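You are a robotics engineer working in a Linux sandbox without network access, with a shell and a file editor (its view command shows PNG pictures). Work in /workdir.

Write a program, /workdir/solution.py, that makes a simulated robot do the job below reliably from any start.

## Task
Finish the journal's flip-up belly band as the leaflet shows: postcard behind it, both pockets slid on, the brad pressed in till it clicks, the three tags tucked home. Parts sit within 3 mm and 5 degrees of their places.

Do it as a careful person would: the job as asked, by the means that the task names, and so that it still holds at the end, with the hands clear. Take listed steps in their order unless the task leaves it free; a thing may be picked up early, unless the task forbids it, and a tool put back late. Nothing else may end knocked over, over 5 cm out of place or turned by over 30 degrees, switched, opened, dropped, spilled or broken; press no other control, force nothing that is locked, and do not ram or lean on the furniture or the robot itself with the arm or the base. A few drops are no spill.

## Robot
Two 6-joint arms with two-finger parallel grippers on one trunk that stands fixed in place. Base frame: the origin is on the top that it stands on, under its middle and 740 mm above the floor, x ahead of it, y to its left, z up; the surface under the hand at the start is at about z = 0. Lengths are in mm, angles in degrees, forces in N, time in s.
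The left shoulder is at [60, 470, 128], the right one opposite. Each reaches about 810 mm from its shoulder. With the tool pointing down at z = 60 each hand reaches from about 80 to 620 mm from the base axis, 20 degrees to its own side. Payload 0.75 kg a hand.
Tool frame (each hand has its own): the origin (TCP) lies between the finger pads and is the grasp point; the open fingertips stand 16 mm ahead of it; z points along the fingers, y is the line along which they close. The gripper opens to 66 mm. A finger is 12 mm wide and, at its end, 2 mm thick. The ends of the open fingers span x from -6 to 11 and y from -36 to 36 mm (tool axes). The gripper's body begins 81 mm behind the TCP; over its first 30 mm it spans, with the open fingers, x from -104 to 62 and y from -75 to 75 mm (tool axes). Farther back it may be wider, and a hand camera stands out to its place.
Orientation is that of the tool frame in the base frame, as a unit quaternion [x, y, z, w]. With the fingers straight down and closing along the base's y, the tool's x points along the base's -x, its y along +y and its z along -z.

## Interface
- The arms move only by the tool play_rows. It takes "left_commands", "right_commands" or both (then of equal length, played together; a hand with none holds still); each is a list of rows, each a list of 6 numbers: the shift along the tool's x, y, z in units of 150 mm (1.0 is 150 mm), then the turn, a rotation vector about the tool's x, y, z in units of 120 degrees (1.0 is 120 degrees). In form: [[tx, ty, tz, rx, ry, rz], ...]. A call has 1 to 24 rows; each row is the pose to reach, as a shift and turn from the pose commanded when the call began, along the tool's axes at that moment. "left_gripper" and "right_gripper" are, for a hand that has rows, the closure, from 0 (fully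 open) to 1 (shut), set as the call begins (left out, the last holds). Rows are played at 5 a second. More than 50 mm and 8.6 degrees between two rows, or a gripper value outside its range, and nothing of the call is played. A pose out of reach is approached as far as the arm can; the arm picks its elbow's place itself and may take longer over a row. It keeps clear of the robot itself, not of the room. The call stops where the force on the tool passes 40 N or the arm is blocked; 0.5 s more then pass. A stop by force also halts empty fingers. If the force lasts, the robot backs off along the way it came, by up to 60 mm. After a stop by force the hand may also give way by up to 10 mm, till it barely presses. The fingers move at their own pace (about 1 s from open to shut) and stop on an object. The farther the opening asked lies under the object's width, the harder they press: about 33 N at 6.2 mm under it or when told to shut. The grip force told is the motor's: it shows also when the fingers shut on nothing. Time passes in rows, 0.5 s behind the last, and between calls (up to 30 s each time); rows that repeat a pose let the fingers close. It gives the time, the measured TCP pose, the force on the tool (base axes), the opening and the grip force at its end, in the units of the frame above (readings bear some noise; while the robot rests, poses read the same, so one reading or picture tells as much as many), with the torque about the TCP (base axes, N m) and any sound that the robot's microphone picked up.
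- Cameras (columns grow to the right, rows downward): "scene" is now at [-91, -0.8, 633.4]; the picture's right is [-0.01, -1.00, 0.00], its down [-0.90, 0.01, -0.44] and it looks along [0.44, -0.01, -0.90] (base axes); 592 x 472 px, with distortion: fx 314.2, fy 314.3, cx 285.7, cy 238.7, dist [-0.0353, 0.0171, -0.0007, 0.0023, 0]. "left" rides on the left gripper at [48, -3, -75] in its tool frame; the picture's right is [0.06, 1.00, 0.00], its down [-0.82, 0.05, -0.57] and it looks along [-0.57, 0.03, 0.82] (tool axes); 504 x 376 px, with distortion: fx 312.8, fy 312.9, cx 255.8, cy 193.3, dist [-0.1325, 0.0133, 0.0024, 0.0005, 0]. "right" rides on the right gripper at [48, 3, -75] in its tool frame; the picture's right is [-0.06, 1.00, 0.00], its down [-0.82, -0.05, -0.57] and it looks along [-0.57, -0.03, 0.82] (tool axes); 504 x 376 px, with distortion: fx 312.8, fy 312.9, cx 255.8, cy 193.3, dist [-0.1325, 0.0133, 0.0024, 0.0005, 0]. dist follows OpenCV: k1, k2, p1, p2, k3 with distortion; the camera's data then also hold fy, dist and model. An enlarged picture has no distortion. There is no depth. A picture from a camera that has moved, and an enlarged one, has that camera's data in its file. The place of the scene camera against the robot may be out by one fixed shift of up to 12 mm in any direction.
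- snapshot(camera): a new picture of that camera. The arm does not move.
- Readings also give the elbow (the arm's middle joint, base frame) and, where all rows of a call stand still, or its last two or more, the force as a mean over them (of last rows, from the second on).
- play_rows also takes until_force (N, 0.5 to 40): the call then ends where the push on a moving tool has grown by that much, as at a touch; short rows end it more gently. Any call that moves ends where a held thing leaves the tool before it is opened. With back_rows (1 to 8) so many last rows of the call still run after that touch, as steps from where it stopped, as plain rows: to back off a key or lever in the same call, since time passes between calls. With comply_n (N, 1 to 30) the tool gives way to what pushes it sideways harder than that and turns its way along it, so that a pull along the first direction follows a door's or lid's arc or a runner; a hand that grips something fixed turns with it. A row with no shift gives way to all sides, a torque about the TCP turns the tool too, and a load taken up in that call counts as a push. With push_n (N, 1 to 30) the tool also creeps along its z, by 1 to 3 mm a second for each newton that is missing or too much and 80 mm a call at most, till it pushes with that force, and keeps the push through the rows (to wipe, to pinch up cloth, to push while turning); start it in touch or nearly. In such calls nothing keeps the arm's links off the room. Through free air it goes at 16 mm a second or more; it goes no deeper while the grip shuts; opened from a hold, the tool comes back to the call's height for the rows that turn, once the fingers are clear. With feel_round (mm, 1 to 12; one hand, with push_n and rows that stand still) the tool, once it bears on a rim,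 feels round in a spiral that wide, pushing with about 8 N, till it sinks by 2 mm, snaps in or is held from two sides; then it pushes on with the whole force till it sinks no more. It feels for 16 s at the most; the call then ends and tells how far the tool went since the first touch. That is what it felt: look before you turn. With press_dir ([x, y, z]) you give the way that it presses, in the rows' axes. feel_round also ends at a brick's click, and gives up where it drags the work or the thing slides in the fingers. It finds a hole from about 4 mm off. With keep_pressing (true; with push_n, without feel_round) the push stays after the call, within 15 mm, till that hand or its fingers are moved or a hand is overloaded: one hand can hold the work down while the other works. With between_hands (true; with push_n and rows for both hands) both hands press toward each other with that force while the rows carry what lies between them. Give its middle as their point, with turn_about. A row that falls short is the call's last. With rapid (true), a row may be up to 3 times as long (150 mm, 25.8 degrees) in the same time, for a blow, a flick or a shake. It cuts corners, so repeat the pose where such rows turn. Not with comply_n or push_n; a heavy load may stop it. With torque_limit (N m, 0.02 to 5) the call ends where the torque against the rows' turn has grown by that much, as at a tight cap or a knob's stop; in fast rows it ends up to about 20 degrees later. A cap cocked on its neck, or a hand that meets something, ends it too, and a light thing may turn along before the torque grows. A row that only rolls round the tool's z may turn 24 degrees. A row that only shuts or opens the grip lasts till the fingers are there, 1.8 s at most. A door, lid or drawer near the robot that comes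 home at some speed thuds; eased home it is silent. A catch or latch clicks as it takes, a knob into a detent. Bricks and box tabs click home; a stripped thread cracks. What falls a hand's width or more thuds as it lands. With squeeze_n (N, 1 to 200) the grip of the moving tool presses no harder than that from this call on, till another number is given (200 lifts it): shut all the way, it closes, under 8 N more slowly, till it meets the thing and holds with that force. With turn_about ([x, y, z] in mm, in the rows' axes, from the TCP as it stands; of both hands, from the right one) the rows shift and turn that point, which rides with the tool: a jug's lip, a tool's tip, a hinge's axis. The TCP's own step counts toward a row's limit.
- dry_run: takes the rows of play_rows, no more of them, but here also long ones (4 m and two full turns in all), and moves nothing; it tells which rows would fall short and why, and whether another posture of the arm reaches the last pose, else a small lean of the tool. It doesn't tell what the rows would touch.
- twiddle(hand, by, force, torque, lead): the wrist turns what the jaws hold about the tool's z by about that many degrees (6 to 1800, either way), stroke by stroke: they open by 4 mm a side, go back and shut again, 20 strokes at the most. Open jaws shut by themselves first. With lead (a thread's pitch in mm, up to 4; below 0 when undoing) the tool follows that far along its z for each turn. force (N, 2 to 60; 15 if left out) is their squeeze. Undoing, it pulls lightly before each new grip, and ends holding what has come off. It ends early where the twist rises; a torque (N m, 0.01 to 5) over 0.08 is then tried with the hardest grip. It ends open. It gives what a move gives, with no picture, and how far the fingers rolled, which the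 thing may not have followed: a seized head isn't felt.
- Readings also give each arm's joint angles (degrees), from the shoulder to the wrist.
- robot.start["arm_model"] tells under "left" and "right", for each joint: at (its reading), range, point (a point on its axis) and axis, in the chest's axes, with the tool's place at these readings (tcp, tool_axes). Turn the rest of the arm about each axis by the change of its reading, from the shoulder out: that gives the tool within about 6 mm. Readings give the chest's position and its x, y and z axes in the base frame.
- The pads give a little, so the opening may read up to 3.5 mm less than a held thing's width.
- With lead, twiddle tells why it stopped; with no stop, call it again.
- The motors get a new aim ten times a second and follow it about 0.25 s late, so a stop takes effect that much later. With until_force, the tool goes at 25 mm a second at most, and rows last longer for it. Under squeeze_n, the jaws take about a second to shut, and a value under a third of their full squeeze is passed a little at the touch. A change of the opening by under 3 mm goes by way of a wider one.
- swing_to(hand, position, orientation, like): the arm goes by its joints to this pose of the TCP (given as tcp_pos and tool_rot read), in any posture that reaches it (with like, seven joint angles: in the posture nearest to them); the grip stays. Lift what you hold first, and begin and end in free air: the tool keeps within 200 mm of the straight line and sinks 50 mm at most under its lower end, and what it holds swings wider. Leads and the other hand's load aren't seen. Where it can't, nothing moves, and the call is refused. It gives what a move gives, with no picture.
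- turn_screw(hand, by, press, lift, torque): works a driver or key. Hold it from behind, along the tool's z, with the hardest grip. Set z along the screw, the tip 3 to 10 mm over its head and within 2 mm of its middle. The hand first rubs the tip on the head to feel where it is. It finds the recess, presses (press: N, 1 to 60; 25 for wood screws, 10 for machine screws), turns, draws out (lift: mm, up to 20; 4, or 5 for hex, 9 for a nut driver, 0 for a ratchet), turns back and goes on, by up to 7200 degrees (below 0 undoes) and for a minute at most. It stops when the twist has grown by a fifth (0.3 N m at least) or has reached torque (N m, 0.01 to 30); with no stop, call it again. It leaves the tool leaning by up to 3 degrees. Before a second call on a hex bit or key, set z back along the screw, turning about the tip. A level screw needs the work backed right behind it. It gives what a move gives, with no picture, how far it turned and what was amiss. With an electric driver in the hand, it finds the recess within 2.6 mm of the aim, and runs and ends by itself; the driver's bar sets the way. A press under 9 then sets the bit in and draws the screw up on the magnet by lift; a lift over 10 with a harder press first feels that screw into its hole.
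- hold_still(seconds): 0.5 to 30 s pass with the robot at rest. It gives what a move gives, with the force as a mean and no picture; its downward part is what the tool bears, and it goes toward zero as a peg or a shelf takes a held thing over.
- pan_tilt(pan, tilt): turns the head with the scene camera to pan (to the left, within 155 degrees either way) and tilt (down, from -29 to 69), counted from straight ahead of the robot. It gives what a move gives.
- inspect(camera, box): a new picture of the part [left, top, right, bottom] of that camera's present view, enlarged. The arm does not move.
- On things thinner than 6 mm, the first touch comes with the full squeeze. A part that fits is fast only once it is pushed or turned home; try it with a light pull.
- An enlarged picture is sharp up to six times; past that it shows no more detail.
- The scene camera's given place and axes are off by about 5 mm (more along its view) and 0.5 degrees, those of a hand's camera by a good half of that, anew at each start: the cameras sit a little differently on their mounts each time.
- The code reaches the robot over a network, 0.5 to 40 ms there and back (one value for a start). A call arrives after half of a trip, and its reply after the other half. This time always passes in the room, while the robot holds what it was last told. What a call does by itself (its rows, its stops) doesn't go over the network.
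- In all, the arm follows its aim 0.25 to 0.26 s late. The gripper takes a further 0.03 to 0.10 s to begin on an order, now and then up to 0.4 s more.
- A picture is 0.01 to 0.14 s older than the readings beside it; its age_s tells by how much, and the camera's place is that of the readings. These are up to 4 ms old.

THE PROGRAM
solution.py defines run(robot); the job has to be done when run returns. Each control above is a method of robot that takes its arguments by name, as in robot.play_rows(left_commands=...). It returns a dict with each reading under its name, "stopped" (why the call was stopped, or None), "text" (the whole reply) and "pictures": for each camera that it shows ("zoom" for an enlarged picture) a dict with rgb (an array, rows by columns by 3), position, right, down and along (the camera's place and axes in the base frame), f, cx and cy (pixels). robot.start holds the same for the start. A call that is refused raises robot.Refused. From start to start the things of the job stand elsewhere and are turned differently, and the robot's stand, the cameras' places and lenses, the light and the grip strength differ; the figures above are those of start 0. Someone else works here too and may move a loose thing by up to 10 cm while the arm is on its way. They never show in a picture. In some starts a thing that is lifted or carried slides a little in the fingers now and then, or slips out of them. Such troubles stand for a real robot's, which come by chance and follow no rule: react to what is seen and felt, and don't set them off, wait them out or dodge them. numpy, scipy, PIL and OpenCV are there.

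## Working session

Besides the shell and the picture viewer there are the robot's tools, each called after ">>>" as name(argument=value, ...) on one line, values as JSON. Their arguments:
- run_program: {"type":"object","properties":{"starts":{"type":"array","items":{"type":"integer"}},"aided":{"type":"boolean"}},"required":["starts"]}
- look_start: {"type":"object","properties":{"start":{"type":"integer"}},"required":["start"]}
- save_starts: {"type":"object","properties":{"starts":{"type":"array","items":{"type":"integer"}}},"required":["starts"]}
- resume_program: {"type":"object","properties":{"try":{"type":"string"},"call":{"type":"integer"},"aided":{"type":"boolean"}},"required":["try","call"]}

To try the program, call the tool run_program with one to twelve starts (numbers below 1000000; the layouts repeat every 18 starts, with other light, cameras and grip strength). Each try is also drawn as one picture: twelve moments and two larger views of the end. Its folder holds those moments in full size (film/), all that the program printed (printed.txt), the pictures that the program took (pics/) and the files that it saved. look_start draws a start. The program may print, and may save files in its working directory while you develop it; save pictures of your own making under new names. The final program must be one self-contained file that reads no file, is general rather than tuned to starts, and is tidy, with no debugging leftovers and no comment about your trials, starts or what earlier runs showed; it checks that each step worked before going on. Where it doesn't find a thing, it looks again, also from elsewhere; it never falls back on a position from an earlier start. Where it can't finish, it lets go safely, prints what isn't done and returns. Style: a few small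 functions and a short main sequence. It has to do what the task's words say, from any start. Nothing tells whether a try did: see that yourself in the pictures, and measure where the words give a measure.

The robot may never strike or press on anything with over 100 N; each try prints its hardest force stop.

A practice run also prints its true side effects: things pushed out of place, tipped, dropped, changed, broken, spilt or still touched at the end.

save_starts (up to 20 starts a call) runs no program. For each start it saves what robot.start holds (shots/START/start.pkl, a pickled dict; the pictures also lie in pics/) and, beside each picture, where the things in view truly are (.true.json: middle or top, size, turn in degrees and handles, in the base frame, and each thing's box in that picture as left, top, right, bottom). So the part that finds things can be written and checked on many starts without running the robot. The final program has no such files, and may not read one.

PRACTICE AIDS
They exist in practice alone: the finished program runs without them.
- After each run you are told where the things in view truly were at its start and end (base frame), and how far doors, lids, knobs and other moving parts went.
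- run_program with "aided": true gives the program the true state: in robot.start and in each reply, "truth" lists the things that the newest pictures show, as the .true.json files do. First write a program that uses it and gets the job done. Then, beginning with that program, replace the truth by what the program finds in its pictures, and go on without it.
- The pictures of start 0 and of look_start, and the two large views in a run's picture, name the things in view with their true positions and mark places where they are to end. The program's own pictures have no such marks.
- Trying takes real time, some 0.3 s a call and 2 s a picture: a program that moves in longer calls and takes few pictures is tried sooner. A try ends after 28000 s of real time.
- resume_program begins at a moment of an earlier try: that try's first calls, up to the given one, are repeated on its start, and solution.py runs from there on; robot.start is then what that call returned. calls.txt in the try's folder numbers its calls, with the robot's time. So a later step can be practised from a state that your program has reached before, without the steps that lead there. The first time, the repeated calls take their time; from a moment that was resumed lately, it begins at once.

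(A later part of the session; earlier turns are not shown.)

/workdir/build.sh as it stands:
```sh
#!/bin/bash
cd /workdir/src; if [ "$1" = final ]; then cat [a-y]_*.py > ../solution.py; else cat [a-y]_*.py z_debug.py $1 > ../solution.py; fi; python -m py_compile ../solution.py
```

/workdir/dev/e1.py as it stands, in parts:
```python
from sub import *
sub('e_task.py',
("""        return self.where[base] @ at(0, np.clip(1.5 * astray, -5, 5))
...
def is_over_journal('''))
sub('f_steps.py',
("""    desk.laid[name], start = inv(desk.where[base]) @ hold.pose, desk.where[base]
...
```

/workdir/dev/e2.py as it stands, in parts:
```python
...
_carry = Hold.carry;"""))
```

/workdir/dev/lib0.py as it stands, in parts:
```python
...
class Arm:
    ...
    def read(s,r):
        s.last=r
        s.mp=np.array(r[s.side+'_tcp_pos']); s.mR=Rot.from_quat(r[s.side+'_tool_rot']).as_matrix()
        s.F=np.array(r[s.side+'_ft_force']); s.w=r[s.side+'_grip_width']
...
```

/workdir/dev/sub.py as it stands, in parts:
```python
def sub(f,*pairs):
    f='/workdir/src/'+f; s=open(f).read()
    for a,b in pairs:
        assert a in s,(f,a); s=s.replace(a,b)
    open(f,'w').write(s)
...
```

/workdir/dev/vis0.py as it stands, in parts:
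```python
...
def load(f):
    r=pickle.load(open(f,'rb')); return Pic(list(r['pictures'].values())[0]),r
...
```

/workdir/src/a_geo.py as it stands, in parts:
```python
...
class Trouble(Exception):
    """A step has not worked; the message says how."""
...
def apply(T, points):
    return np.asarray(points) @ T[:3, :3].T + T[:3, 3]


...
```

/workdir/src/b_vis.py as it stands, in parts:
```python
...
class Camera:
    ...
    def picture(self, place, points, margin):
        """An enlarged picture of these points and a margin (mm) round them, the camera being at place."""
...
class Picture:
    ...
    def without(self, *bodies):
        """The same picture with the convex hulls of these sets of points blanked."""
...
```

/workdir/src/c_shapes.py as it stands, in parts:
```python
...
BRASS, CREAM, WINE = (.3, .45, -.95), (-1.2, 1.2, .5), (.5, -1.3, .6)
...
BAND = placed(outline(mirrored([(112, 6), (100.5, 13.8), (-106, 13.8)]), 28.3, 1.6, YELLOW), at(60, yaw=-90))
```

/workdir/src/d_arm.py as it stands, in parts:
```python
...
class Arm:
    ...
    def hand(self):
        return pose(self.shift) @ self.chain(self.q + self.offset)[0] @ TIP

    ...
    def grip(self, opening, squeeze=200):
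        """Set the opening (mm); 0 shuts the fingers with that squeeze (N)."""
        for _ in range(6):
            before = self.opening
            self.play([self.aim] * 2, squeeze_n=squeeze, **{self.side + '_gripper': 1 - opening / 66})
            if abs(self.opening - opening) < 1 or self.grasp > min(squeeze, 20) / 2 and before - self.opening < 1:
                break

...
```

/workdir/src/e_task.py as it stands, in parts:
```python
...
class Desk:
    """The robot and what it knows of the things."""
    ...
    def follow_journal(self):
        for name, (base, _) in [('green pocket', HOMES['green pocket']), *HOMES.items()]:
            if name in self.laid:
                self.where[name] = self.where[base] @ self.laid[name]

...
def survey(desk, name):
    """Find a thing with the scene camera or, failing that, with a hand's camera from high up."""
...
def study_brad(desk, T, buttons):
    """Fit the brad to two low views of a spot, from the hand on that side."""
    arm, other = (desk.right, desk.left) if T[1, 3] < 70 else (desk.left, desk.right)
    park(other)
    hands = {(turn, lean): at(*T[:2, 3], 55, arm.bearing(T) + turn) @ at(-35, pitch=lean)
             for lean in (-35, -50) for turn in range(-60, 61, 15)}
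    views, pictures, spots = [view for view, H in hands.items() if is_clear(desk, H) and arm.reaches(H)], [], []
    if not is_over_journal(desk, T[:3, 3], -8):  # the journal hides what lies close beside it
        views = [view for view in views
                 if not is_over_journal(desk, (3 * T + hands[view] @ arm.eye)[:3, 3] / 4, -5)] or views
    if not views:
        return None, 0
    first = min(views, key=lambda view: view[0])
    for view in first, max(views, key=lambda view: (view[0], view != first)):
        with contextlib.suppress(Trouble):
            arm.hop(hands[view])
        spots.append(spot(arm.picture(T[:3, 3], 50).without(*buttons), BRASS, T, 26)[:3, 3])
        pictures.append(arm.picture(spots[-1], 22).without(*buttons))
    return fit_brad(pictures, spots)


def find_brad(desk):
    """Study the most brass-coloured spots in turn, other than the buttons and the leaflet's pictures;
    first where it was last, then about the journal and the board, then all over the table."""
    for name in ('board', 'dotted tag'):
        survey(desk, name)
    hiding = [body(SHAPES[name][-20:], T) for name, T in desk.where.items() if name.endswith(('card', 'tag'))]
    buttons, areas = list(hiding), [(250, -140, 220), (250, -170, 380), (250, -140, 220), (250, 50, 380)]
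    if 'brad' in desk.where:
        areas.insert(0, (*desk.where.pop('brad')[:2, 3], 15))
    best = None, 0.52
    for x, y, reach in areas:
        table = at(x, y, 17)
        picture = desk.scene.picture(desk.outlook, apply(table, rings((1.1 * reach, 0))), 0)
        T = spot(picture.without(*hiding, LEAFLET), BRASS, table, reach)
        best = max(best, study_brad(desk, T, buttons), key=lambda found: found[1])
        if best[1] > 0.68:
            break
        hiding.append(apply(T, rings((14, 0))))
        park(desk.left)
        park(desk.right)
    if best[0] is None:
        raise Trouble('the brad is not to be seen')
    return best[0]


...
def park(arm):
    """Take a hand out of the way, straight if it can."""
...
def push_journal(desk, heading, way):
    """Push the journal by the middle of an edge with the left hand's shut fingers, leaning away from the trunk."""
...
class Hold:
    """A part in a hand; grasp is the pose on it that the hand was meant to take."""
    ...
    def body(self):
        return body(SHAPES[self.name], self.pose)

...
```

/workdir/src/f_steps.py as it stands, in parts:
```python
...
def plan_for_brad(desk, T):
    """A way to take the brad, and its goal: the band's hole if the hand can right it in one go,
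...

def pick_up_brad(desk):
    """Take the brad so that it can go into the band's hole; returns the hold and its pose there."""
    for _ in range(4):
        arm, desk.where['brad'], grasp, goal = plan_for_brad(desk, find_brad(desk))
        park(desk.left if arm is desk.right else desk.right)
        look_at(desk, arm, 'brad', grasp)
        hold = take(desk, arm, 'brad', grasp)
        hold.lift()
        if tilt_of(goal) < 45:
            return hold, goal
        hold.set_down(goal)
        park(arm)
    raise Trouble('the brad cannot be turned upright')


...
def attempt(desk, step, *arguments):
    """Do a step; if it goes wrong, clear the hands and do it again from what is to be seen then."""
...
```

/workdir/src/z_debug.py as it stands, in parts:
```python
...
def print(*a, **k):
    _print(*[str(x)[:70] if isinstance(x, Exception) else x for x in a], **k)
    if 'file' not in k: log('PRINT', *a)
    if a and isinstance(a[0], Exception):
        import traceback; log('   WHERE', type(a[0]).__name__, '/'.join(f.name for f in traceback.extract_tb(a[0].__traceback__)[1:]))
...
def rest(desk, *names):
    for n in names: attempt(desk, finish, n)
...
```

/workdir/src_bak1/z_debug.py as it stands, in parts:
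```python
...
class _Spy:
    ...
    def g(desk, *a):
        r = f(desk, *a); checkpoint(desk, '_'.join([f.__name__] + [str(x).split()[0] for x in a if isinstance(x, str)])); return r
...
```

```bash
cd /workdir; cat lg.sh st.sh resume.sh; cat src/z_debug.py src/x6.py; ls runs | tail -8; ls runs/065_start241 | head -20
```

```text
#!/bin/bash
# lg.sh RUN [from-call] [to-call] [pattern] : compact log
awk -v n=${2:-0} -v m=${3:-99999} '{c=substr($1,2)+0} c>=n && c<=m' $(ls -d /workdir/runs/$1* | head -1)/log.txt | grep -E "${4:-.}" | sed 's/  */ /g; s/\[ /[/g; s/ pic[0-9]*//; s/ [0-9]*s\]/]/; s/\. / /g; s/\.\]/]/g; s/ button tag//' | cut -c1-130
#!/bin/bash
# st.sh RUN from to : steps
awk -v a=$2 -v b=$3 '$1>=a && $1<=b' $(ls -d /workdir/runs/$1* | head -1)/steps.txt | sed 's/  */ /g; s/\[ /[/g; s/glide\/step/./; s/dq.*//' | cut -c1-150
#!/bin/bash
# resume.sh RUN LABEL extra.py : solution.py that goes on (go_on(desk) in extra.py) from that checkpoint
cd /workdir; ./build.sh $3
python - "$1" "$2" <<'PY'
import sys,glob,base64,pickle
f=glob.glob(f'/workdir/runs/{sys.argv[1]}*/state_{sys.argv[2]}.pkl')[0]; b=open(f,'rb').read()
open('/workdir/solution.py','a').write(f"\n_STATE = {base64.b64encode(b)!r}\n"); print(f.split('/')[3], 'call', pickle.loads(b)[0])
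PY


# ======== debug layer (development only)
import pickle, time as _time, sys as _sys
np.set_printoptions(precision=2, suppress=True, linewidth=200)
_log = open('log.txt', 'w'); _n = [0]; _calls = [0]; _t0 = _time.time(); _truth = {}
def desc(T): return np.r_[T[:3, 3], Rotation.from_matrix(T[:3, :3]).as_euler('ZYX', degrees=True)]
def log(*a): print(f'[{_calls[0]} {_time.time() - _t0:.0f}s]', *a, file=_log, flush=True)
_print = print
def print(*a, **k):
    _print(*[str(x)[:70] if isinstance(x, Exception) else x for x in a], **k)
    if 'file' not in k: log('PRINT', *a)
    if a and isinstance(a[0], Exception):
        import traceback; log('   WHERE', type(a[0]).__name__, '/'.join(f.name for f in traceback.extract_tb(a[0].__traceback__)[1:]))
_pinit = Picture.__init__
def _pi(self, data, camera):
    _pinit(self, data, camera); _n[0] += 1; self.n = _n[0]; self.rgb = data['rgb']
Picture.__init__ = _pi
_fit = fit; _fits = []
def fit(pictures, shape, T, doubt, reach):
    out = _fit(pictures, shape, T, doubt, reach)
    f = _sys._getframe(1); loc = f.f_code.co_name == 'locate'
    if loc and (reach > 3 or out[1] <= f.f_locals['best'][1] + 0.04): return out
    f = f.f_back if f.f_code.co_name in ('refit', 'locate') else f; name = f.f_locals.get('name') or getattr(f.f_locals.get('self'), 'name', '')
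    d = twist(T, out[0]); k = len(_fits)
    if f.f_code.co_name in ('band_angle', '<listcomp>') and shape is not brad: _sups.append(out[1]); return out
    if f.f_code.co_name == 'fit_brad':
        if len(pictures) == 1 or f.f_locals['reach'] > 2: return out
        if out[1] <= max(f.f_locals['best'][1], 0.55): _print(f"   hyp {f.f_locals['tilt']} {f.f_locals['yaw']} {out[1]:.2f} tilt {tilt_of(out[0]):.0f}", file=_steplog); return out
    log(f'fit{k} pic{pictures[0].n} {f.f_code.co_name} {name} sup {out[1]:.2f} at', desc(out[0]).round(1), 'd', np.r_[d[:3], np.degrees(d[3:])].round(1))
    _fits.append(0)
    pickle.dump(dict(pics=[dict(rgb=p.rgb, f=p.f, cx=p.centre[0], cy=p.centre[1], camera=p.camera, mask=np.packbits(np.isnan(p.log[..., 0]))) for p in pictures], shape='brad' if shape is brad else shape, T0=T, T=out[0], sup=out[1], doubt=doubt, reach=reach, name=name, by=f.f_code.co_name), open(f'fit{k}.pkl', 'wb'))
    return out
_steplog = open('steps.txt', 'w')
_play = Arm.play
def _pl(self, commands, **o):
    before = self.hand; r = _play(self, commands, **o); f = _sys._getframe(1); q = f.f_locals.get('q') if f.f_code.co_name == 'step' else None
    line = f"{_calls[0]} {self.side[0]} {f.f_back.f_code.co_name}/{f.f_code.co_name} at {desc(self.hand).round(1)} w {self.opening:.1f} g {self.grasp:.0f} F {np.round(r[self.side + '_ft_force'], 1)}"
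    if q is not None:
        e = twist(pose(self.shift) @ self.chain(q + self.offset)[0] @ TIP, self.hand)
        line += f" err {e[:3].round(1)} dq {np.degrees(self.q - q).round(2)} bias {np.degrees(self.bias).round(2)}"
    _print(line, file=_steplog, flush=True); return r
Arm.play = _pl
def shot(arm, points, margin, name):
    p = arm.camera.picture(arm.hand @ arm.eye, points, margin)
    pickle.dump(dict(rgb=p.rgb, f=p.f, cx=p.centre[0], cy=p.centre[1], camera=p.camera), open(name + '.pkl', 'wb')); cv2.imwrite(name + '.png', p.rgb[..., ::-1])
class _Spy:
    def __init__(s, robot): s._r = robot; s.start = robot.start; s.Refused = robot.Refused
    def __getattr__(s, n):
        def call(**k):
            r = getattr(s._r, n)(**k); _calls[0] += 1
            head = r['text'].split('time:')[0].strip() if n == 'play_rows' else ''
            known = ('time', 'left', 'right', 'chest', 'head', 'stopped', 'text', 'truth', 'pictures')
            extra = {a: b for a, b in r.items() if not a.startswith(known)} if n == 'play_rows' else {}
            if head or extra: log('NOTE', head[:300], extra)
            for t in r.get('truth', []):
                v = (t['centre'], t.get('yaw'), t.get('tilt'), t.get('now'), t.get('foot_top_z'))
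                if _truth.get(t['name']) != v and n != 'play_rows':
                    if t['name'] in _truth: log('   true', t['name'], *[x for x in v if x is not None])
                    _truth[t['name']] = v
            return r
        return call
_CL = ('Desk', 'Arm', 'Camera', 'Hold')
def _plain(o, memo):
    if isinstance(o, _Spy): return ('#robot',)
    if type(o).__name__ in _CL:
        if id(o) in memo: return ('#ref', id(o))
        memo.add(id(o)); d = dict(o.__dict__)
        if 'lens' in d: d['lens'] = {k: (v.shape if k == 'rgb' else v) for k, v in d['lens'].items()}
        return ('#obj', type(o).__name__, id(o), {k: _plain(v, memo) for k, v in d.items()})
    return o
def _built(o, robot, memo):
    if isinstance(o, tuple) and o and isinstance(o[0], str) and o[0].startswith('#'):
        if o[0] == '#robot': return robot
        if o[0] == '#ref': return memo[o[1]]
        x = memo[o[2]] = object.__new__(globals()[o[1]])
        for k, v in o[3].items(): setattr(x, k, _built(v, robot, memo))
        if hasattr(x, 'lens'): x.lens['rgb'] = np.zeros(x.lens['rgb'], np.uint8)
        return x
    return o
def checkpoint(desk, label):
    pickle.dump((_calls[0], _plain(desk, set())), open(f'state_{label}.pkl', 'wb')); log('CHECKPOINT', label)
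_attempt = attempt
def attempt(desk, step, *a):
    ok = _attempt(desk, step, *a); label = a[0].split()[0] if a and isinstance(a[0], str) else a[0].side if a else step.__name__
    while label in _labels: label += '2'
    _labels.add(label); checkpoint(desk, label); return ok
_labels = set()
_fb = fit_brad
def fit_brad(views, spots):
    pickle.dump(dict(pics=[dict(rgb=p.rgb, f=p.f, cx=p.centre[0], cy=p.centre[1], camera=p.camera, mask=np.packbits(np.isnan(p.log[..., 0]))) for p in views], spots=spots), open(f'views{_calls[0]}.pkl', 'wb'))
    T, s = _fb(views, spots); log(f'BRAD {len(views)} sup {s:.2f}', spots[-1].round() if T is None else (T[:3, 3].round(1), round(tilt_of(T)), round(yaw_of(T @ at(pitch=-90))))); return T, s
_pfb = plan_for_brad
def plan_for_brad(desk, T):
    r = _pfb(desk, T); log('PLAN', r[0].side, 'take', desc(r[1] @ r[2]).round(), 'put', desc(r[3] @ r[2]).round(), 'tilt', round(tilt_of(r[3]))); return r
_sight = Hold.sight
def _si(self, *a, **k):
    J = _sight(self, *a, **k); log('  rel', self.name, desc(inv(J @ HOMES[self.name][1]) @ self.pose).round(1), _sys._getframe(1).f_code.co_name); return J
Hold.sight = _si
_isst = is_started
def is_started(name, T, slack):
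    r = _isst(name, T, slack); d = desc(inv(HOMES[name][1]) @ T)
    if r or norm(d[:2]) < 40: log('LOOK' if r else 'NOTSTARTED', name, d.round(1))
    return r
_sups = []; _ba = band_angle
def band_angle(desk):
    _sups.clear(); a = _ba(desk); log('ANGLE', a, 'true', _truth.get('belly band', [0] * 4)[3], ''.join(str(min(9, int(10 * s))) for s in _sups)); return a
_gauge = gauge
def gauge(desk, name):
    r = _gauge(desk, name); log('GAUGE', name, None if r is None else desc(inv(HOMES[name][1]) @ r).round(1)); return r
_exa = examine
def examine(desk, arm, name, grasp):
    _exa(desk, arm, name, grasp)
    if name in desk.laid: log('MIS', name, round(desk.misplacement(name), 1))
_carry = Hold.carry; DROPS = []
def _ca(self, goal):
    if self.name in DROPS and tilt_of(goal) < 45 and norm((goal - self.pose)[:2, 3]) > 60:
        DROPS.remove(self.name); arm = self.arm
        def hop(g, height=75, stride=22):
            del arm.hop
            height = max(height, g[2, 3]); arm.move(raised(arm.hand, max(0, height - arm.hand[2, 3])))
            path = arm.path(raised(g, height - g[2, 3]), stride, 5); c = [arm.lead(q, b) for b, q in zip(path, path[1:])]
            k = np.random.default_rng(int(abs(arm.hand[0, 3]) * 1000)).uniform(0.05, 0.9); i = max(1, int(k * len(c)))
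            arm.play(c[:i]); arm.play(c[i:i + 3], **{arm.side + '_gripper': 0})
            raise Trouble(f'DROP {self.name} at {k:.2f}')
        arm.hop = hop
    _carry(self, goal)
Hold.carry = _ca
def rest(desk, *names):
    for n in names: attempt(desk, finish, n)
_run = run
def run(robot):
    if '_STATES' in globals(): globals()['_STATE'] = _STATES[min(_STATES, key=lambda t: abs(t - robot.start['time']))]
    if '_STATE' in globals():
        import base64
        _calls[0], st = pickle.loads(base64.b64decode(_STATE))
        desk = _built(st, _Spy(robot), {})
        desk.left.sounds = desk.right.sounds = desk.__dict__.setdefault('sounds', []); desk.__dict__.setdefault('tried', collections.defaultdict(list))
        try: go_on(desk)
        except Trouble as e: print('TROUBLE', e)
    else:
        log('TRUTH0', {a['name']: (a['centre'], a.get('yaw', 0)) for a in robot.start.get('truth', [])})
        try: _run(_Spy(robot))
        except Trouble as e: print('TROUBLE', e)
    log('end'); verdict(robot)
GOALS = {'fern postcard': (60, 5, 27, 0), 'rose pocket': (60, 50, 29, 0), 'blue pocket': (60, -40, 29, 0), 'brass brad': (60, -94, 29, None),
         'kraft button tag': (74, 50, 35, 0), 'striped button tag': (74, -40, 35, 0), 'dotted button tag': (-85.3, -60, 27, 180)}
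def verdict(robot):
    if 'truth' not in robot.start: return
    t = {x['name']: x for x in robot.snapshot(camera='scene')['truth']}
    if 'open journal' not in t: return
    J = at(*t['open journal']['centre'][:2], 0, t['open journal']['yaw']); out = []
    for n, g in GOALS.items():
        if n not in t: out.append(n.split()[0] + ' unseen'); continue
        e = apply(inv(J), t[n]['centre']) - g[:3]; y = 0 if g[3] is None else (t[n]['yaw'] - yaw_of(J) - g[3] + 90) % 180 - 90
        out.append(f"{n.split()[0]} -" if norm(e) > 30 else f"{n.split()[0]} {e[0]:.1f},{e[1]:.1f},{e[2]:.0f},{y:.0f}" + (' BAD' if norm(e) > 2.9 or abs(y) > 4 else ''))
    print('END', '; '.join(out), f'calls {_calls[0]}')

PLANT = {'rose pocket': [(90, -85), (91, -125), None, None]}
_ca2 = Hold.carry
def _ca3(self, goal):
    todo = PLANT.get(self.name)
    if todo and _sys._getframe(1).f_code.co_name != 'set_down':
        uv = todo.pop(0); arm = self.arm; rng = np.random.default_rng(int(abs(arm.hand[0, 3]) * 1000))
        if uv is None: uv = rng.uniform((55, -150), (135, -70)) if self.name != 'brad' else rng.uniform((62, -120), (130, -75))
        J = self.desk.where['journal']; g = goal.copy(); g[:2, 3] = apply(J, (*uv, 0))[:2]
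        _carry(self, g); arm.grip(66); self.desk.where[self.name], self.desk.hold = self.pose, None
        raise Trouble(f'PLANT {self.name} at {np.round(uv)}')
    _ca2(self, goal)
Hold.carry = _ca3
_home = HOMES['brad']; _pfb2 = plan_for_brad
def plan_for_brad(desk, T):
    r = _pfb2(desk, T)
    if HOMES['brad'] is not _home and is_over_journal(desk, r[3][:3, 3]): HOMES['brad'] = _home; log('PLANTED brad')
    return r
def _run(robot):
    desk = Desk(robot)
    attempt(desk, get_ready); attempt(desk, calibrate, desk.left); attempt(desk, calibrate, desk.right)
    rest(desk, 'postcard', 'band')
    for name in ('rose pocket', 'brad'):
        if name == 'brad': HOMES['brad'] = ('journal', at(111, -82, 29, pitch=180)); PLANT['brad'] = [None] * 2
        while True:
            n = len(PLANT[name])
            if attempt(desk, finish, name) or len(PLANT[name]) == n: break
        if name not in desk.laid: print('FAILED', name)
064_start250
064_start251
065_start241
065_start242
065_start244
065_start250
065_start253
065_start255
calls.txt
film
film.png
fit0.pkl
fit1.pkl
fit10.pkl
fit100.pkl
fit101.pkl
fit102.pkl
fit103.pkl
fit104.pkl
fit105.pkl
fit106.pkl
fit107.pkl
fit108.pkl
fit109.pkl
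fit11.pkl
fit110.pkl
fit111.pkl
fit112.pkl
```

```bash
cd /workdir; ./lg.sh 065_start241 0 99999 'PRINT|WHERE|BRAD|PLAN|true (brass|open)' | tail -90; python - <<'E'
import json,glob
t=json.load(open(glob.glob('/workdir/shots/0/pics/*scene*.true.json')[0]))
for x in (t if isinstance(t,list) else t.get('things',t)):
    if 'journal' in str(x.get('name')) or 'brad' in str(x.get('name')): print(x)
E
```

```text
[298] WHERE Trouble finish/place_part/bring_over/take/glide/step/_pl/play
[308] PRINT the right arm was stopped (out of reach)
[308] WHERE Trouble finish/place_part/bring_over/look_at/hop/move/_pl/play
[354] true brass brad [141.0, -230.0, 19.0] 172.0 180 [8.0, 29.0]
[374] PRINT PLANT rose pocket at [71 -121]
[374] WHERE Trouble finish/place_part/thread_pocket/_ca3
[513] BRAD 2 sup 0.92 (array([145 , -235.9, 13.5]), 179, -6)
[513] PLAN right take [145 -235 13 45 -20 -1] put [157 -42 28 130 -20 0] tilt 180
[513] PLANTED brad
[536] true brass brad [143.0, -229.0, 42.0] 172.0 179 [32.0, 53.0]
[541] true brass brad [156.0, -37.0, 44.0] -103.0 179 [33.0, 54.0]
[550] true brass brad [155.0, -38.0, 33.0] -103.0 180 [22.0, 43.0]
[563] BRAD 2 sup 0.95 (array([158.5, -42.9, 28 ]), 179, 27)
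[563] PLAN right take [160 -42 27 45 -51 -0] put [172 -183 21 135 40 0] tilt 90
[591] true brass brad [155.0, -39.0, 56.0] -102.0 179 [45.0, 66.0]
[595] true brass brad [166.0, -173.0, 36.0] 44.0 91 [25.0, 48.0]
[605] true brass brad [167.0, -172.0, 23.0] 44.0 92 [11.0, 35.0]
[619] BRAD 2 sup 0.86 (array([173.4, -181.1, 22.3]), 91, -45)
[619] PLAN right take [174 -182 21 135 -48 0] put [149 10 34 -50 43 -0] tilt 0
[638] true brass brad [167.0, -173.0, 45.0] 44.0 91 [33.0, 56.0]
[643] PRINT PLANT brad at [109 -107]
[643] WHERE Trouble finish/press_brad/_ca3
[646] true brass brad [113.0, 23.0, 8.0] 55.0 92 [-3.0, 19.0]
[661] BRAD 2 sup 0.38 (array([135.6, 59.8, -8.3]), 92, -41)
[673] BRAD 2 sup 0.92 (array([121.5, 17.1, 6.6]), 91, -32)
[673] PLAN right take [123 16 5 148 -20 0] put [172 -183 21 135 -19 0] tilt 90
[684] PRINT the right hand has met something
[684] WHERE Trouble finish/press_brad/pick_up_brad/take/glide/step
[689] true open journal [249.0, 77.0, 14.0] -97.0 0 [0.0, 28.0]
[689] true brass brad [112.0, 23.0, 8.0] 55.0 92 [-3.0, 19.0]
[704] BRAD 2 sup 0.97 (array([120.3, 18.4, 5.3]), 90, -33)
[704] PLAN right take [122 17 3 -33 0 -0] put [172 -184 21 -45 -0 0] tilt 90
[714] PRINT the right hand has met something
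[714] WHERE Trouble finish/press_brad/pick_up_brad/take/glide/step
[720] true open journal [250.0, 84.0, 14.0] -97.0 0 [0.0, 28.0]
[720] true brass brad [111.0, 22.0, 8.0] 52.0 92 [-2.0, 18.0]
[735] BRAD 2 sup 0.44 (array([125.7, -43.1, 56.1]), 16, -48)
[748] BRAD 2 sup 0.39 (array([341.9, 5.1, 29.9]), 91, -97)
[761] BRAD 2 sup 0.34 (array([311.3, 37.8, -6.7]), 60, -134)
[774] BRAD 2 sup 0.31 (array([280.9, 68.9, 25.7]), 91, -7)
[787] BRAD 2 sup 0.42 (array([224.9, -36.5, 23 ]), 16, -49)
[789] PRINT the brad is not to be seen
[789] WHERE Trouble finish/press_brad/pick_up_brad/find_brad
[805] BRAD 2 sup 0.40 (array([124.7, -37.3, 53.5]), 33, 80)
[818] BRAD 2 sup 0.40 (array([340.5, 5.9, 30.6]), 68, -134)
[831] BRAD 2 sup 0.34 (array([278.7, 69 , 26.2]), 91, 174)
[844] BRAD 2 sup 0.38 (array([308.7, 36.5, -2.8]), 12, -112)
[846] PRINT the brad is not to be seen
[846] WHERE Trouble finish/press_brad/pick_up_brad/find_brad
[862] BRAD 2 sup 0.45 (array([126.7, -45.8, 65.8]), 141, -116)
[875] BRAD 2 sup 0.42 (array([338.5, 2.3, 27.8]), 92, -96)
[888] BRAD 2 sup 0.29 (array([280.9, 69.3, 25.9]), 96, -13)
[901] BRAD 2 sup 0.39 (array([221.9, -31.4, 20.9]), 90, 173)
[903] PRINT the brad is not to be seen
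[903] WHERE Trouble finish/press_brad/pick_up_brad/find_brad
[919] BRAD 2 sup 0.42 (array([127 , -39.6, 54.6]), 20, -124)
[932] BRAD 2 sup 0.42 (array([338.3, 3.5, 28.6]), 86, -13)
[945] BRAD 2 sup 0.39 (array([233.1, 75.2, 24.9]), 94, -7)
[958] BRAD 2 sup 0.34 (array([294.5, 23.7, 7.6]), 89, -98)
[960] PRINT the brad is not to be seen
[960] WHERE Trouble finish/press_brad/pick_up_brad/find_brad
[976] BRAD 2 sup 0.41 (array([125.3, -35.7, 55.6]), 91, 178)
[989] BRAD 2 sup 0.43 (array([340.6, 5.6, 30.5]), 70, -139)
[1002] BRAD 2 sup 0.32 (array([278.6, 68.9, 26.3]), 90, 173)
[1015] BRAD 2 sup 0.37 (array([220.8, -31.8, 20.8]), 94, 163)
[1017] PRINT the brad is not to be seen
[1017] WHERE Trouble finish/press_brad/pick_up_brad/find_brad
[1033] BRAD 2 sup 0.45 (array([124.1, -39.7, 61.9]), 88, 179)
[1046] BRAD 2 sup 0.39 (array([341.9, 5.2, 30.3]), 91, -95)
[1059] BRAD 2 sup 0.42 (array([244.3, 71.7, 20 ]), 93, 174)
[1072] BRAD 2 sup 0.32 (array([294.4, 23.5, 8 ]), 9, -97)
[1074] PRINT the brad is not to be seen
[1074] WHERE Trouble finish/press_brad/pick_up_brad/find_brad
[1090] BRAD 2 sup 0.94 (array([118.7, 16.6, 6 ]), 92, -33)
[1090] PLAN right take [121 15 4 147 0 0] put [173 -184 21 135 2 0] tilt 90
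[1099] PRINT the right hand has met something
[1099] WHERE Trouble finish/press_brad/pick_up_brad/take/glide/step
[1104] true open journal [251.0, 92.0, 14.0] -97.0 0 [0.0, 28.0]
[1119] BRAD 2 sup 0.83 (array([118.6, 16 , 6.7]), 92, -32)
[1119] PLAN right take [120 15 5 -32 20 0] put [172 -183 21 -45 18 0] tilt 90
[1131] PRINT the right hand has met something
[1131] WHERE Trouble finish/press_brad/pick_up_brad/take/glide/step
[1135] true open journal [248.0, 96.0, 14.0] -98.0 0 [0.0, 28.0]
[1135] true brass brad [101.0, 6.0, 8.0] -120.0 92 [-3.0, 19.0]
[1152] BRAD 2 sup 0.89 (array([108.4, -0.3, 6.5]), 92, -29)
[1152] PLAN right take [110 -1 4 -29 0 -0] put [173 -184 21 -45 -2 0] tilt 90
[1174] PRINT the fingers do not get down to the brad
[1174] WHERE Trouble finish/press_brad/pick_up_brad/take
[1177] PRINT FAILED brad
[1177] PRINT END fern -0.2,0.4,0,0; rose -0.3,-0.2,0,0; blue -; brass -; kraft -; striped -; dotted - calls 1177
{'name': 'open journal', 'centre': [281.0, 88.0, 14.0], 'size': [244.0, 236.0, 28.0], 'yaw': -102.0, 'tilt': 0, 'foot_top_z': [0.0, 28.0], 'box': [178, 162, 308, 272]}
{'name': 'brass brad', 'centre': [200.0, -258.0, 20.0], 'size': [16.0, 16.0, 21.0], 'yaw': -95.0, 'tilt': 0, 'foot_top_z': [10.0, 31.0], 'box': [403, 234, 412, 243]}
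```

```bash
cd /workdir; cat dev/ld.py; ls runs/065_start241/views*; python - <<'E'
import pickle,cv2,numpy as np
rows=[]
for k in (704,735,805,1090):
    d=pickle.load(open(f'/workdir/runs/065_start241/views{k}.pkl','rb'))
    rows.append(np.hstack([cv2.resize(p['rgb'],(400,300)) for p in d['pics']]))
    print(k,[p['camera'][:3,3].round() for p in d['pics']],np.round(d['spots']))
cv2.imwrite('/workdir/pics/a.png',np.vstack([np.hstack(rows[:2]),np.hstack(rows[2:])])[...,::-1])
E
```

```text
exec(open('/workdir/dev/t.py').read())
for f in ('d_arm','e_task','f_steps'): exec(open(f'/workdir/src/{f}.py').read())
def _built(o, memo):
    if isinstance(o, tuple) and o and isinstance(o[0], str) and o[0].startswith('#'):
        if o[0] == '#robot': return None
        if o[0] == '#ref': return memo[o[1]]
        x = memo[o[2]] = object.__new__(globals()[o[1]])
        for k, v in o[3].items(): setattr(x, k, _built(v, memo))
        return x
    return o
def state(run,label): return _built(pickle.load(open(glob.glob(f'/workdir/runs/{run}*')[0]+f'/state_{label}.pkl','rb'))[1],{})
def views(f):
    d=pickle.load(open(f,'rb')); ps=[]
    for x in d['pics']:
        p=Picture(x,x['camera']); p.rgb=x['rgb']; m=np.unpackbits(x['mask'])[:p.log.size//3].reshape(p.log.shape[:2])>0; p.log[m]=np.nan; ps.append(p)
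    return ps,d['spots']
runs/065_start241/views1002.pkl
runs/065_start241/views1015.pkl
runs/065_start241/views1033.pkl
runs/065_start241/views1046.pkl
runs/065_start241/views1059.pkl
runs/065_start241/views1072.pkl
runs/065_start241/views1090.pkl
runs/065_start241/views1119.pkl
runs/065_start241/views1152.pkl
runs/065_start241/views513.pkl
runs/065_start241/views563.pkl
runs/065_start241/views619.pkl
runs/065_start241/views661.pkl
runs/065_start241/views673.pkl
runs/065_start241/views704.pkl
runs/065_start241/views735.pkl
runs/065_start241/views748.pkl
runs/065_start241/views761.pkl
runs/065_start241/views774.pkl
runs/065_start241/views787.pkl
runs/065_start241/views805.pkl
runs/065_start241/views818.pkl
runs/065_start241/views831.pkl
runs/065_start241/views844.pkl
runs/065_start241/views862.pkl
runs/065_start241/views875.pkl
runs/065_start241/views888.pkl
runs/065_start241/views901.pkl
runs/065_start241/views919.pkl
runs/065_start241/views932.pkl
runs/065_start241/views945.pkl
runs/065_start241/views958.pkl
runs/065_start241/views976.pkl
runs/065_start241/views989.pkl
704 [array([  99., -113.,  107.]), array([ 133., -113.,  106.])] [[118.   6.  17.]
 [121.   6.  17.]]
735 [array([  98., -113.,  106.]), array([ 131., -112.,  107.])] [[148.  47.  17.]
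 [119.   6.  17.]]
805 [array([  99., -113.,  106.]), array([ 131., -112.,  106.])] [[148.  48.  17.]
 [120.   7.  17.]]
1090 [array([  99., -112.,  106.]), array([ 132., -112.,  106.])] [[116.   6.  17.]
 [120.   7.  17.]]
```

View /workdir/pics/a.png

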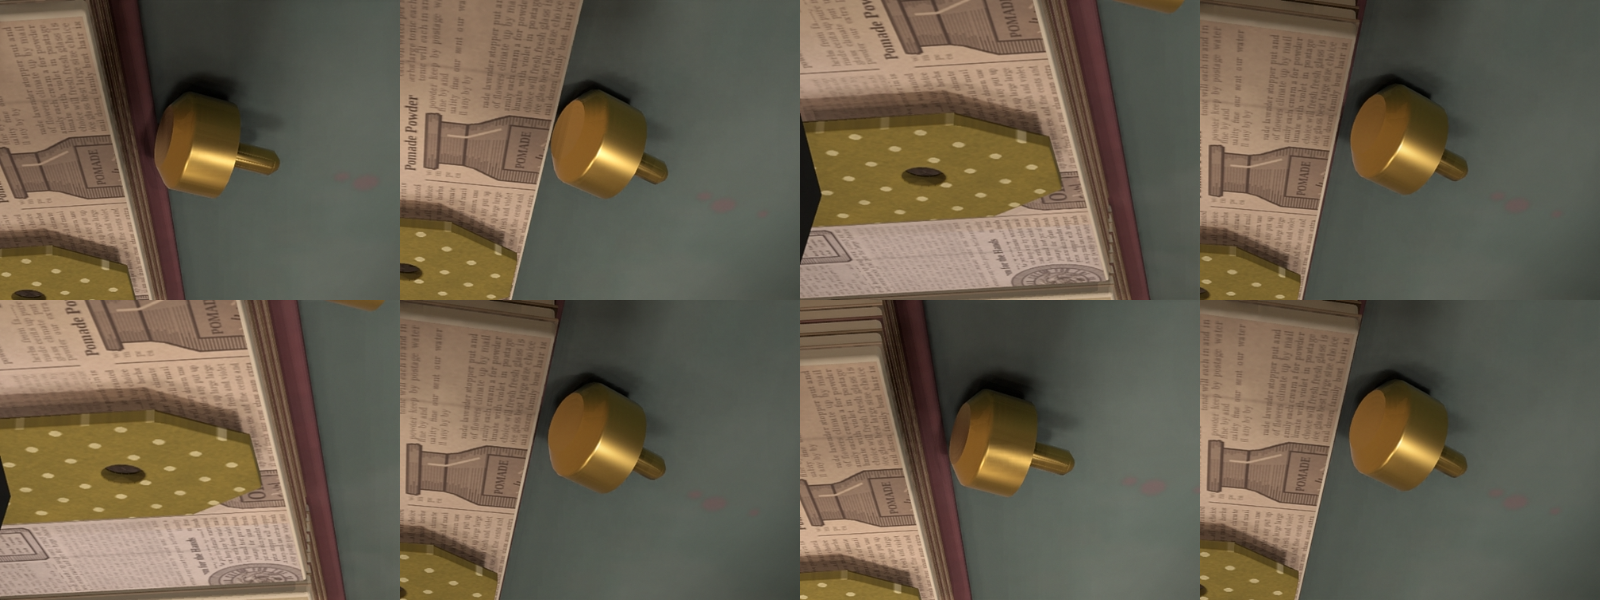

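```bash
cd /workdir; ./st.sh 065_start241 1153 1176; ./lg.sh 065_start241 1152 1177; ./st.sh 065_start241 674 686;  ./lg.sh 065_start241 673 686
```

```text
1153 r hop/move at [133.6 -22.7 74. 144.5 -35. 0.3] w 65.9 g 0 F [-0.2 0.7 -2.7]
1155 r hop/move at [110.5 -0.9 75. -28.6 -0.1 0.1] w 65.9 g 0 F [-0.8 -5. -0.5]
1156 r hop/move at [111. -0.8 56.2 -28.8 0. 0.2] w 65.9 g 0 F [0. 0.6 1.9]
1158 r take/move at [111. -1.5 23.5 -29. -0.2 -0. ] w 65.9 g 0 F [0.4 -0.2 2.9]
1160 r take/grip at [110.8 -2. 22.6 -29. -0.1 -0.2] w 27.9 g 0 F [-0.2 0.2 1.7]
1161 r . at [110.9 -2.1 18.9 -29.3 -0.1 -0.1] w 27.9 g 0 F [0.2 1. 0.9] err [0.5 -0.1 0.4] 
1162 r . at [110.1 -1.3 15. -29.2 -0.1 -0. ] w 27.9 g 0 F [0.5 1.6 2. ] err [0.1 0.7 0.6] 
1163 r . at [109.7 -0.8 14.2 -29.2 0. 0.1] w 27.9 g 0 F [-0.3 1.5 4.7] err [-0.4 0.8 3. ] 
1164 r . at [108.6 0. 12.1 -29.2 0.3 0.4] w 27.6 g 0 F [-0.7 -0.4 15.1] err [-1.4 2. 4.7] 
1165 r . at [108.8 0.1 12. -29.1 0.2 0.5] w 27.3 g 0 F [-2.6 -0.4 16.4] err [-1.2 2.1 4.6] 
1166 r . at [108.6 -0.3 12. -28.8 0.2 0.5] w 28.0 g 0 F [-2.2 -1.8 10.2] err [-1.4 1.7 4.6] 
1167 r . at [108.8 -0.1 12. -28.9 0.2 0.5] w 27.9 g 0 F [-2. -2. 10.8] err [-1.2 1.8 4.6] 
1168 r . at [108.8 -0.1 12. -28.9 0.2 0.5] w 27.9 g 0 F [-3.2 0.6 13.3] err [-1.2 1.8 4.6] 
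1169 r . at [108.9 -0.1 12. -28.9 0.2 0.5] w 27.5 g 0 F [-2.9 0.3 15.6] err [-1.1 1.8 4.6] 
1170 r . at [109. 0. 12. -28.9 0.2 0.6] w 27.3 g 0 F [-2.4 1.3 18.7] err [-1. 2. 4.6] 
1171 r . at [109. 0.1 11.9 -28.9 0.2 0.6] w 27.2 g 0 F [-3.9 0.7 20.2] err [-0.5 1.1 3.7] 
1172 r . at [109.1 0.3 11.9 -29. 0.2 0.7] w 27.2 g 0 F [-3.2 0.2 23. ] err [-0.9 2.2 7.5] 
1173 r . at [109.1 0.2 11.9 -29. 0.3 0.7] w 27.2 g 0 F [-3.6 -0.1 21.7] err [-1. 2.2 7.5] 
1174 r . at [109.1 0.2 12. -29. 0.3 0.7] w 27.3 g 0 F [-3.1 -0.3 22.5] err [-1. 2.2 7.5] 
1175 r clear_hands/grip at [108. -2.6 5. -29.3 0.1 -0.2] w 65.2 g 0 F [-4.5 -2.8 11.8]
1176 r park/move at [109. -3. 69.7 -29.6 -0.4 -0.5] w 65.8 g 0 F [-0.7 0.2 -2.8]
[1152] fit277 fit_brad sup 0.86 at [-0 0 -0 102.2 85.5 128.8] d [-0 0 -0 -0.2 9.4 0.9]
[1152] fit278 fit_brad sup 0.89 at [0 -0 -0 91.4 86.9 120.1] d [0 -0 -0 0.3 -1.6 -2.1]
[1152] BRAD 2 sup 0.89 (array([108.4, -0.3, 6.5]), 92, -29)
[1152] PLAN right take [110 -1 4 -29 0 -0] put [173 -184 21 -45 -2 0] tilt 90
[1157] fit279 observe brad sup 0.88 at [108.8 -1.4 3 151.5 88.5 -179.6] d [0.4 -1.1 -3.5 -0 -0 -0.3]
[1159] fit280 observe brad sup 0.84 at [109.4 -1.8 2.4 152.3 88.6 -178.6] d [1.4 -1 -4.1 -0 -0 -0.2]
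[1174] PRINT the fingers do not get down to the brad
[1174] WHERE Trouble finish/press_brad/pick_up_brad/take
[1177] CHECKPOINT brad2
[1177] PRINT FAILED brad
[1177] end
[1177] PRINT END fern -0.2,0.4,0,0; rose -0.3,-0.2,0,0; blue -; brass -; kraft -; striped -; dotted - calls 1177
674 r hop/move at [123.9 -20.5 74. 97.9 -34.8 -0.1] w 66.1 g 0 F [-0.1 -0.4 -2.6]
675 r hop/move at [138.1 8.8 75.9 147.7 -20.2 -0.4] w 66.1 g 0 F [-1.2 -4.5 -0.3]
676 r hop/move at [138.1 7.4 52.5 148. -20.1 -0.4] w 66.1 g 0 F [1.2 0.3 0.7]
679 r take/move at [127.6 12.3 24.5 148.1 -19.9 -0.2] w 65.5 g 0 F [0.5 -3.3 7.2]
682 r take/grip at [129.1 15.4 24.4 148.2 -20.1 -1.1] w 28.0 g 2 F [2.1 2.7 7.7]
683 r . at [129.2 15.7 24.3 148. -20.2 -1.1] w 27.7 g 0 F [1.4 -3. 6.5] err [1.7 1. 3.3] 
684 r . at [129.4 15.8 24. 148. -20.1 -1.2] w 26.7 g 0 F [2.8 -3.4 17.7] err [3.4 1.9 6.4] 
685 r clear_hands/grip at [122.5 16.8 24.2 148.4 -20.6 -0.9] w 65.4 g 0 F [-1.7 -4.9 10.1]
686 r park/move at [121.9 16.1 73.7 148.4 -20.4 -0.6] w 65.8 g 0 F [-0.4 0.6 -2.4]
[673] fit212 fit_brad sup 0.68 at [-0.1 2 -1.4 -134.5 51 8.4] d [-0.1 2 -1.4 4.5 3.7 -2.9]
[673] fit213 fit_brad sup 0.91 at [0.1 -0.5 0.4 58 79 90.8] d [0.1 -0.5 0.4 6.7 -9.3 -22.4]
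[673] fit214 fit_brad sup 0.92 at [0 0 -0 59.5 69.7 91.8] d [0 0 -0 8.3 -4.8 0.5]
[673] BRAD 2 sup 0.92 (array([121.5, 17.1, 6.6]), 91, -32)
[673] PLAN right take [123 16 5 148 -20 0] put [172 -183 21 135 -19 0] tilt 90
[677] fit215 observe brad sup 0.44 at [120.6 16 7.2 -33.2 -89.4 -178.8] d [-0.9 -1 0.6 0 -0 0.2]
[677] fit216 observe brad sup 0.45 at [120.2 16.4 6.6 -36.1 -89.3 -175.4] d [-1.4 -0.7 0 0.1 0 0.7]
[677] fit217 observe brad sup 0.48 at [118.7 17.2 4.8 -38 -89.4 -173.6] d [-1.4 0.8 -1.8 -0 -0 -0.1]
[677] fit218 observe brad sup 0.44 at [120.5 16.2 6.9 -44.2 -89.4 -167 ] d [-1.1 -0.8 0.4 0.1 -0.1 1 ]
[677] fit219 observe brad sup 0.48 at [119.2 16.9 5.3 -49.5 -89.5 -161.9] d [-1.3 0.7 -1.6 0 -0.1 -0.2]
[678] fit220 observe brad sup 0.24 at [136.1 38.2 -9.8 -32.9 -89.3 -179.5] d [1.1 -0.5 0.1 0 0 -0.2]
[678] fit221 observe brad sup 0.22 at [138.4 35 -4.5 -21.8 -89 168.1] d [3.4 -3.7 5.4 0 0.4 -1.5]
[678] fit222 observe brad sup 0.23 at [137.4 36.2 -6.7 -24.7 -88.9 170.6] d [-0.9 1.2 -2.2 0.1 0.1 -0.5]
[678] fit223 observe brad sup 0.16 at [154.5 15.5 27.4 -46.2 -88.1 -167 ] d [19.6 -23.3 37.3 1 0.8 -1 ]
[678] fit224 observe brad sup 0.19 at [156.8 13.1 31.4 -44.8 -88.3 -168.3] d [2.3 -2.4 4 -0.2 -0.1 0.1]
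[680] fit225 observe brad sup 0.42 at [118.3 17.1 4.9 -33.2 -89.4 -178.6] d [-2 0.8 -1.8 0 0 0.1]
[680] fit226 observe brad sup 0.42 at [119.9 16.1 6.6 -36.2 -89.4 -175.5] d [-0.4 -0.2 -0.1 0 -0 0.4]
[680] fit227 observe brad sup 0.41 at [118.4 17 5 -36.1 -89.4 -175.3] d [-1.5 0.9 -1.6 0 0 0.2]
[680] fit228 observe brad sup 0.26 at [134.2 7.9 22.4 -45.1 -89.8 -166.1] d [14 -8.4 15.8 -0.2 -0.4 0.8]
[680] fit229 observe brad sup 0.31 at [134.2 7 22.3 -57.5 -89.9 -153.5] d [-0 -0.9 -0.2 -0.1 -0.1 0.2]
[681] fit230 observe brad sup 0.20 at [139.1 36.3 -0.4 -31 -89.5 179.1] d [2.2 -6.8 3.4 -0.1 -0.1 0.1]
[681] fit231 observe brad sup 0.26 at [146.5 22.8 14.6 -36.7 -89.2 -174.8] d [9.6 -20.2 18.4 0.2 0.1 0.5]
[681] fit232 observe brad sup 0.29 at [146.6 22.3 15.2 -36.1 -89.2 -175.3] d [0.2 -0.5 0.6 0 0 0.1]
[681] fit233 observe brad sup 0.23 at [147.2 21.1 16.8 -20.7 -88.9 165.3] d [10.3 -22 20.6 0 0.6 -3.5]
[681] fit234 observe brad sup 0.20 at [146.8 21.8 15.9 -26.6 -88.7 171.4] d [-0.4 0.7 -0.9 0.2 0.1 0.2]
[684] PRINT the right hand has met something
[684] WHERE Trouble finish/press_brad/pick_up_brad/take/glide/step
```

```bash
cd /workdir; find runs -name 'fit*.pkl' -delete; rm -rf src_bak10; cp -r src src_bak10; cat dev/sub.py; python - <<'E'
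exec(open('/workdir/dev/sub.py').read())
sub('e_task.py',
("""    if not views:
        return None, 0
    first""","""    if not views:
        return None, 0
    u, v, _ = apply(inv(desk.where['journal']), T[:3, 3])
    band = [body(BAND, desk.where['journal'])] if abs(u - 60) > 22 or v < -118 else []  # its tip is of a like colour
    first"""),
("arm.picture(T[:3, 3], 50).without(*buttons), BRASS","arm.picture(T[:3, 3], 50).without(*buttons, *band), BRASS"),
("desk.where.pop('brad')[:2, 3]","desk.where['brad'][:2, 3]"))
sub('f_steps.py',
('''def pick_up_brad(desk):
    """Take the brad so that it can go into the band's hole; returns the hold and its pose there."""
    for _ in range(4):
        arm, desk.where['brad'], grasp, goal = plan_for_brad(desk, find_brad(desk))
''','''def free_brad(desk, T):
    """Ease the journal away from a brad that has rolled against its near edge, where the fingers have failed."""
    u, v, z = apply(inv(desk.where['journal']), T[:3, 3])
    if desk.tried['brad'] and 25 < u < 125 and -138 < v < -114 and z < 15:
        park(desk.right)
        push_journal(desk, 90, 25)
        survey(desk, 'journal')
        desk.follow_journal()
        desk.tried['brad'].clear()


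def pick_up_brad(desk):
    """Take the brad so that it can go into the band's hole; returns the hold and its pose there."""
    for _ in range(4):
        T = find_brad(desk)
        free_brad(desk, T)
        arm, desk.where['brad'], grasp, goal = plan_for_brad(desk, T)
'''))
E
cat > src/x7.py <<'E'

PLANT = {'brad': [None, None]}
_ca2 = Hold.carry
def _ca3(self, goal):
    todo = PLANT.get(self.name)
    if todo and _sys._getframe(1).f_code.co_name != 'set_down':
        uv = todo.pop(0); arm = self.arm; rng = np.random.default_rng(int(abs(arm.hand[0, 3]) * 1000))
        uv = rng.uniform((50, -128), (110, -112)) if todo else rng.uniform((112, -100), (135, -40))
        J = self.desk.where['journal']; g = goal.copy(); g[:2, 3] = apply(J, (*uv, 0))[:2]
        _carry(self, g); arm.grip(66); self.desk.where[self.name], self.desk.hold = self.pose, None
        raise Trouble(f'PLANT {self.name} at {np.round(uv)}')
    _ca2(self, goal)
Hold.carry = _ca3
def _run(robot):
    desk = Desk(robot)
    attempt(desk, get_ready); attempt(desk, calibrate, desk.left); attempt(desk, calibrate, desk.right)
    rest(desk, 'postcard', 'band')
    while True:
        n = len(PLANT['brad'])
        if attempt(desk, finish, 'brad') or len(PLANT['brad']) == n: break
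    if 'brad' not in desk.laid: print('FAILED')
E
./build.sh x7.py; diff -r src src_bak10 | head -60
```

```text
def sub(f,*pairs):
    f='/workdir/src/'+f; s=open(f).read()
    for a,b in pairs:
        assert a in s,(f,a); s=s.replace(a,b)
    open(f,'w').write(s)
def between(f,a,b,new):
    f='/workdir/src/'+f; s=open(f).read(); i=s.index(a); j=s.index(b,i) if b else len(s); open(f,'w').write(s[:i]+new+s[j:])
diff -r src/e_task.py src_bak10/e_task.py
198,199d197
<     u, v, _ = apply(inv(desk.where['journal']), T[:3, 3])
<     band = [body(BAND, desk.where['journal'])] if abs(u - 60) > 22 or v < -118 else []  # its tip is of a like colour
204c202
<         spots.append(spot(arm.picture(T[:3, 3], 50).without(*buttons, *band), BRASS, T, 26)[:3, 3])
---
>         spots.append(spot(arm.picture(T[:3, 3], 50).without(*buttons), BRASS, T, 26)[:3, 3])
217c215
<         areas.insert(0, (*desk.where['brad'][:2, 3], 15))
---
>         areas.insert(0, (*desk.where.pop('brad')[:2, 3], 15))
diff -r src/f_steps.py src_bak10/f_steps.py
247,257d246
< def free_brad(desk, T):
<     """Ease the journal away from a brad that has rolled against its near edge, where the fingers have failed."""
<     u, v, z = apply(inv(desk.where['journal']), T[:3, 3])
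<     if desk.tried['brad'] and 25 < u < 125 and -138 < v < -114 and z < 15:
<         park(desk.right)
<         push_journal(desk, 90, 25)
<         survey(desk, 'journal')
<         desk.follow_journal()
<         desk.tried['brad'].clear()
< 
< 
261,263c250
<         T = find_brad(desk)
<         free_brad(desk, T)
<         arm, desk.where['brad'], grasp, goal = plan_for_brad(desk, T)
---
>         arm, desk.where['brad'], grasp, goal = plan_for_brad(desk, find_brad(desk))
Only in src: x7.py
```

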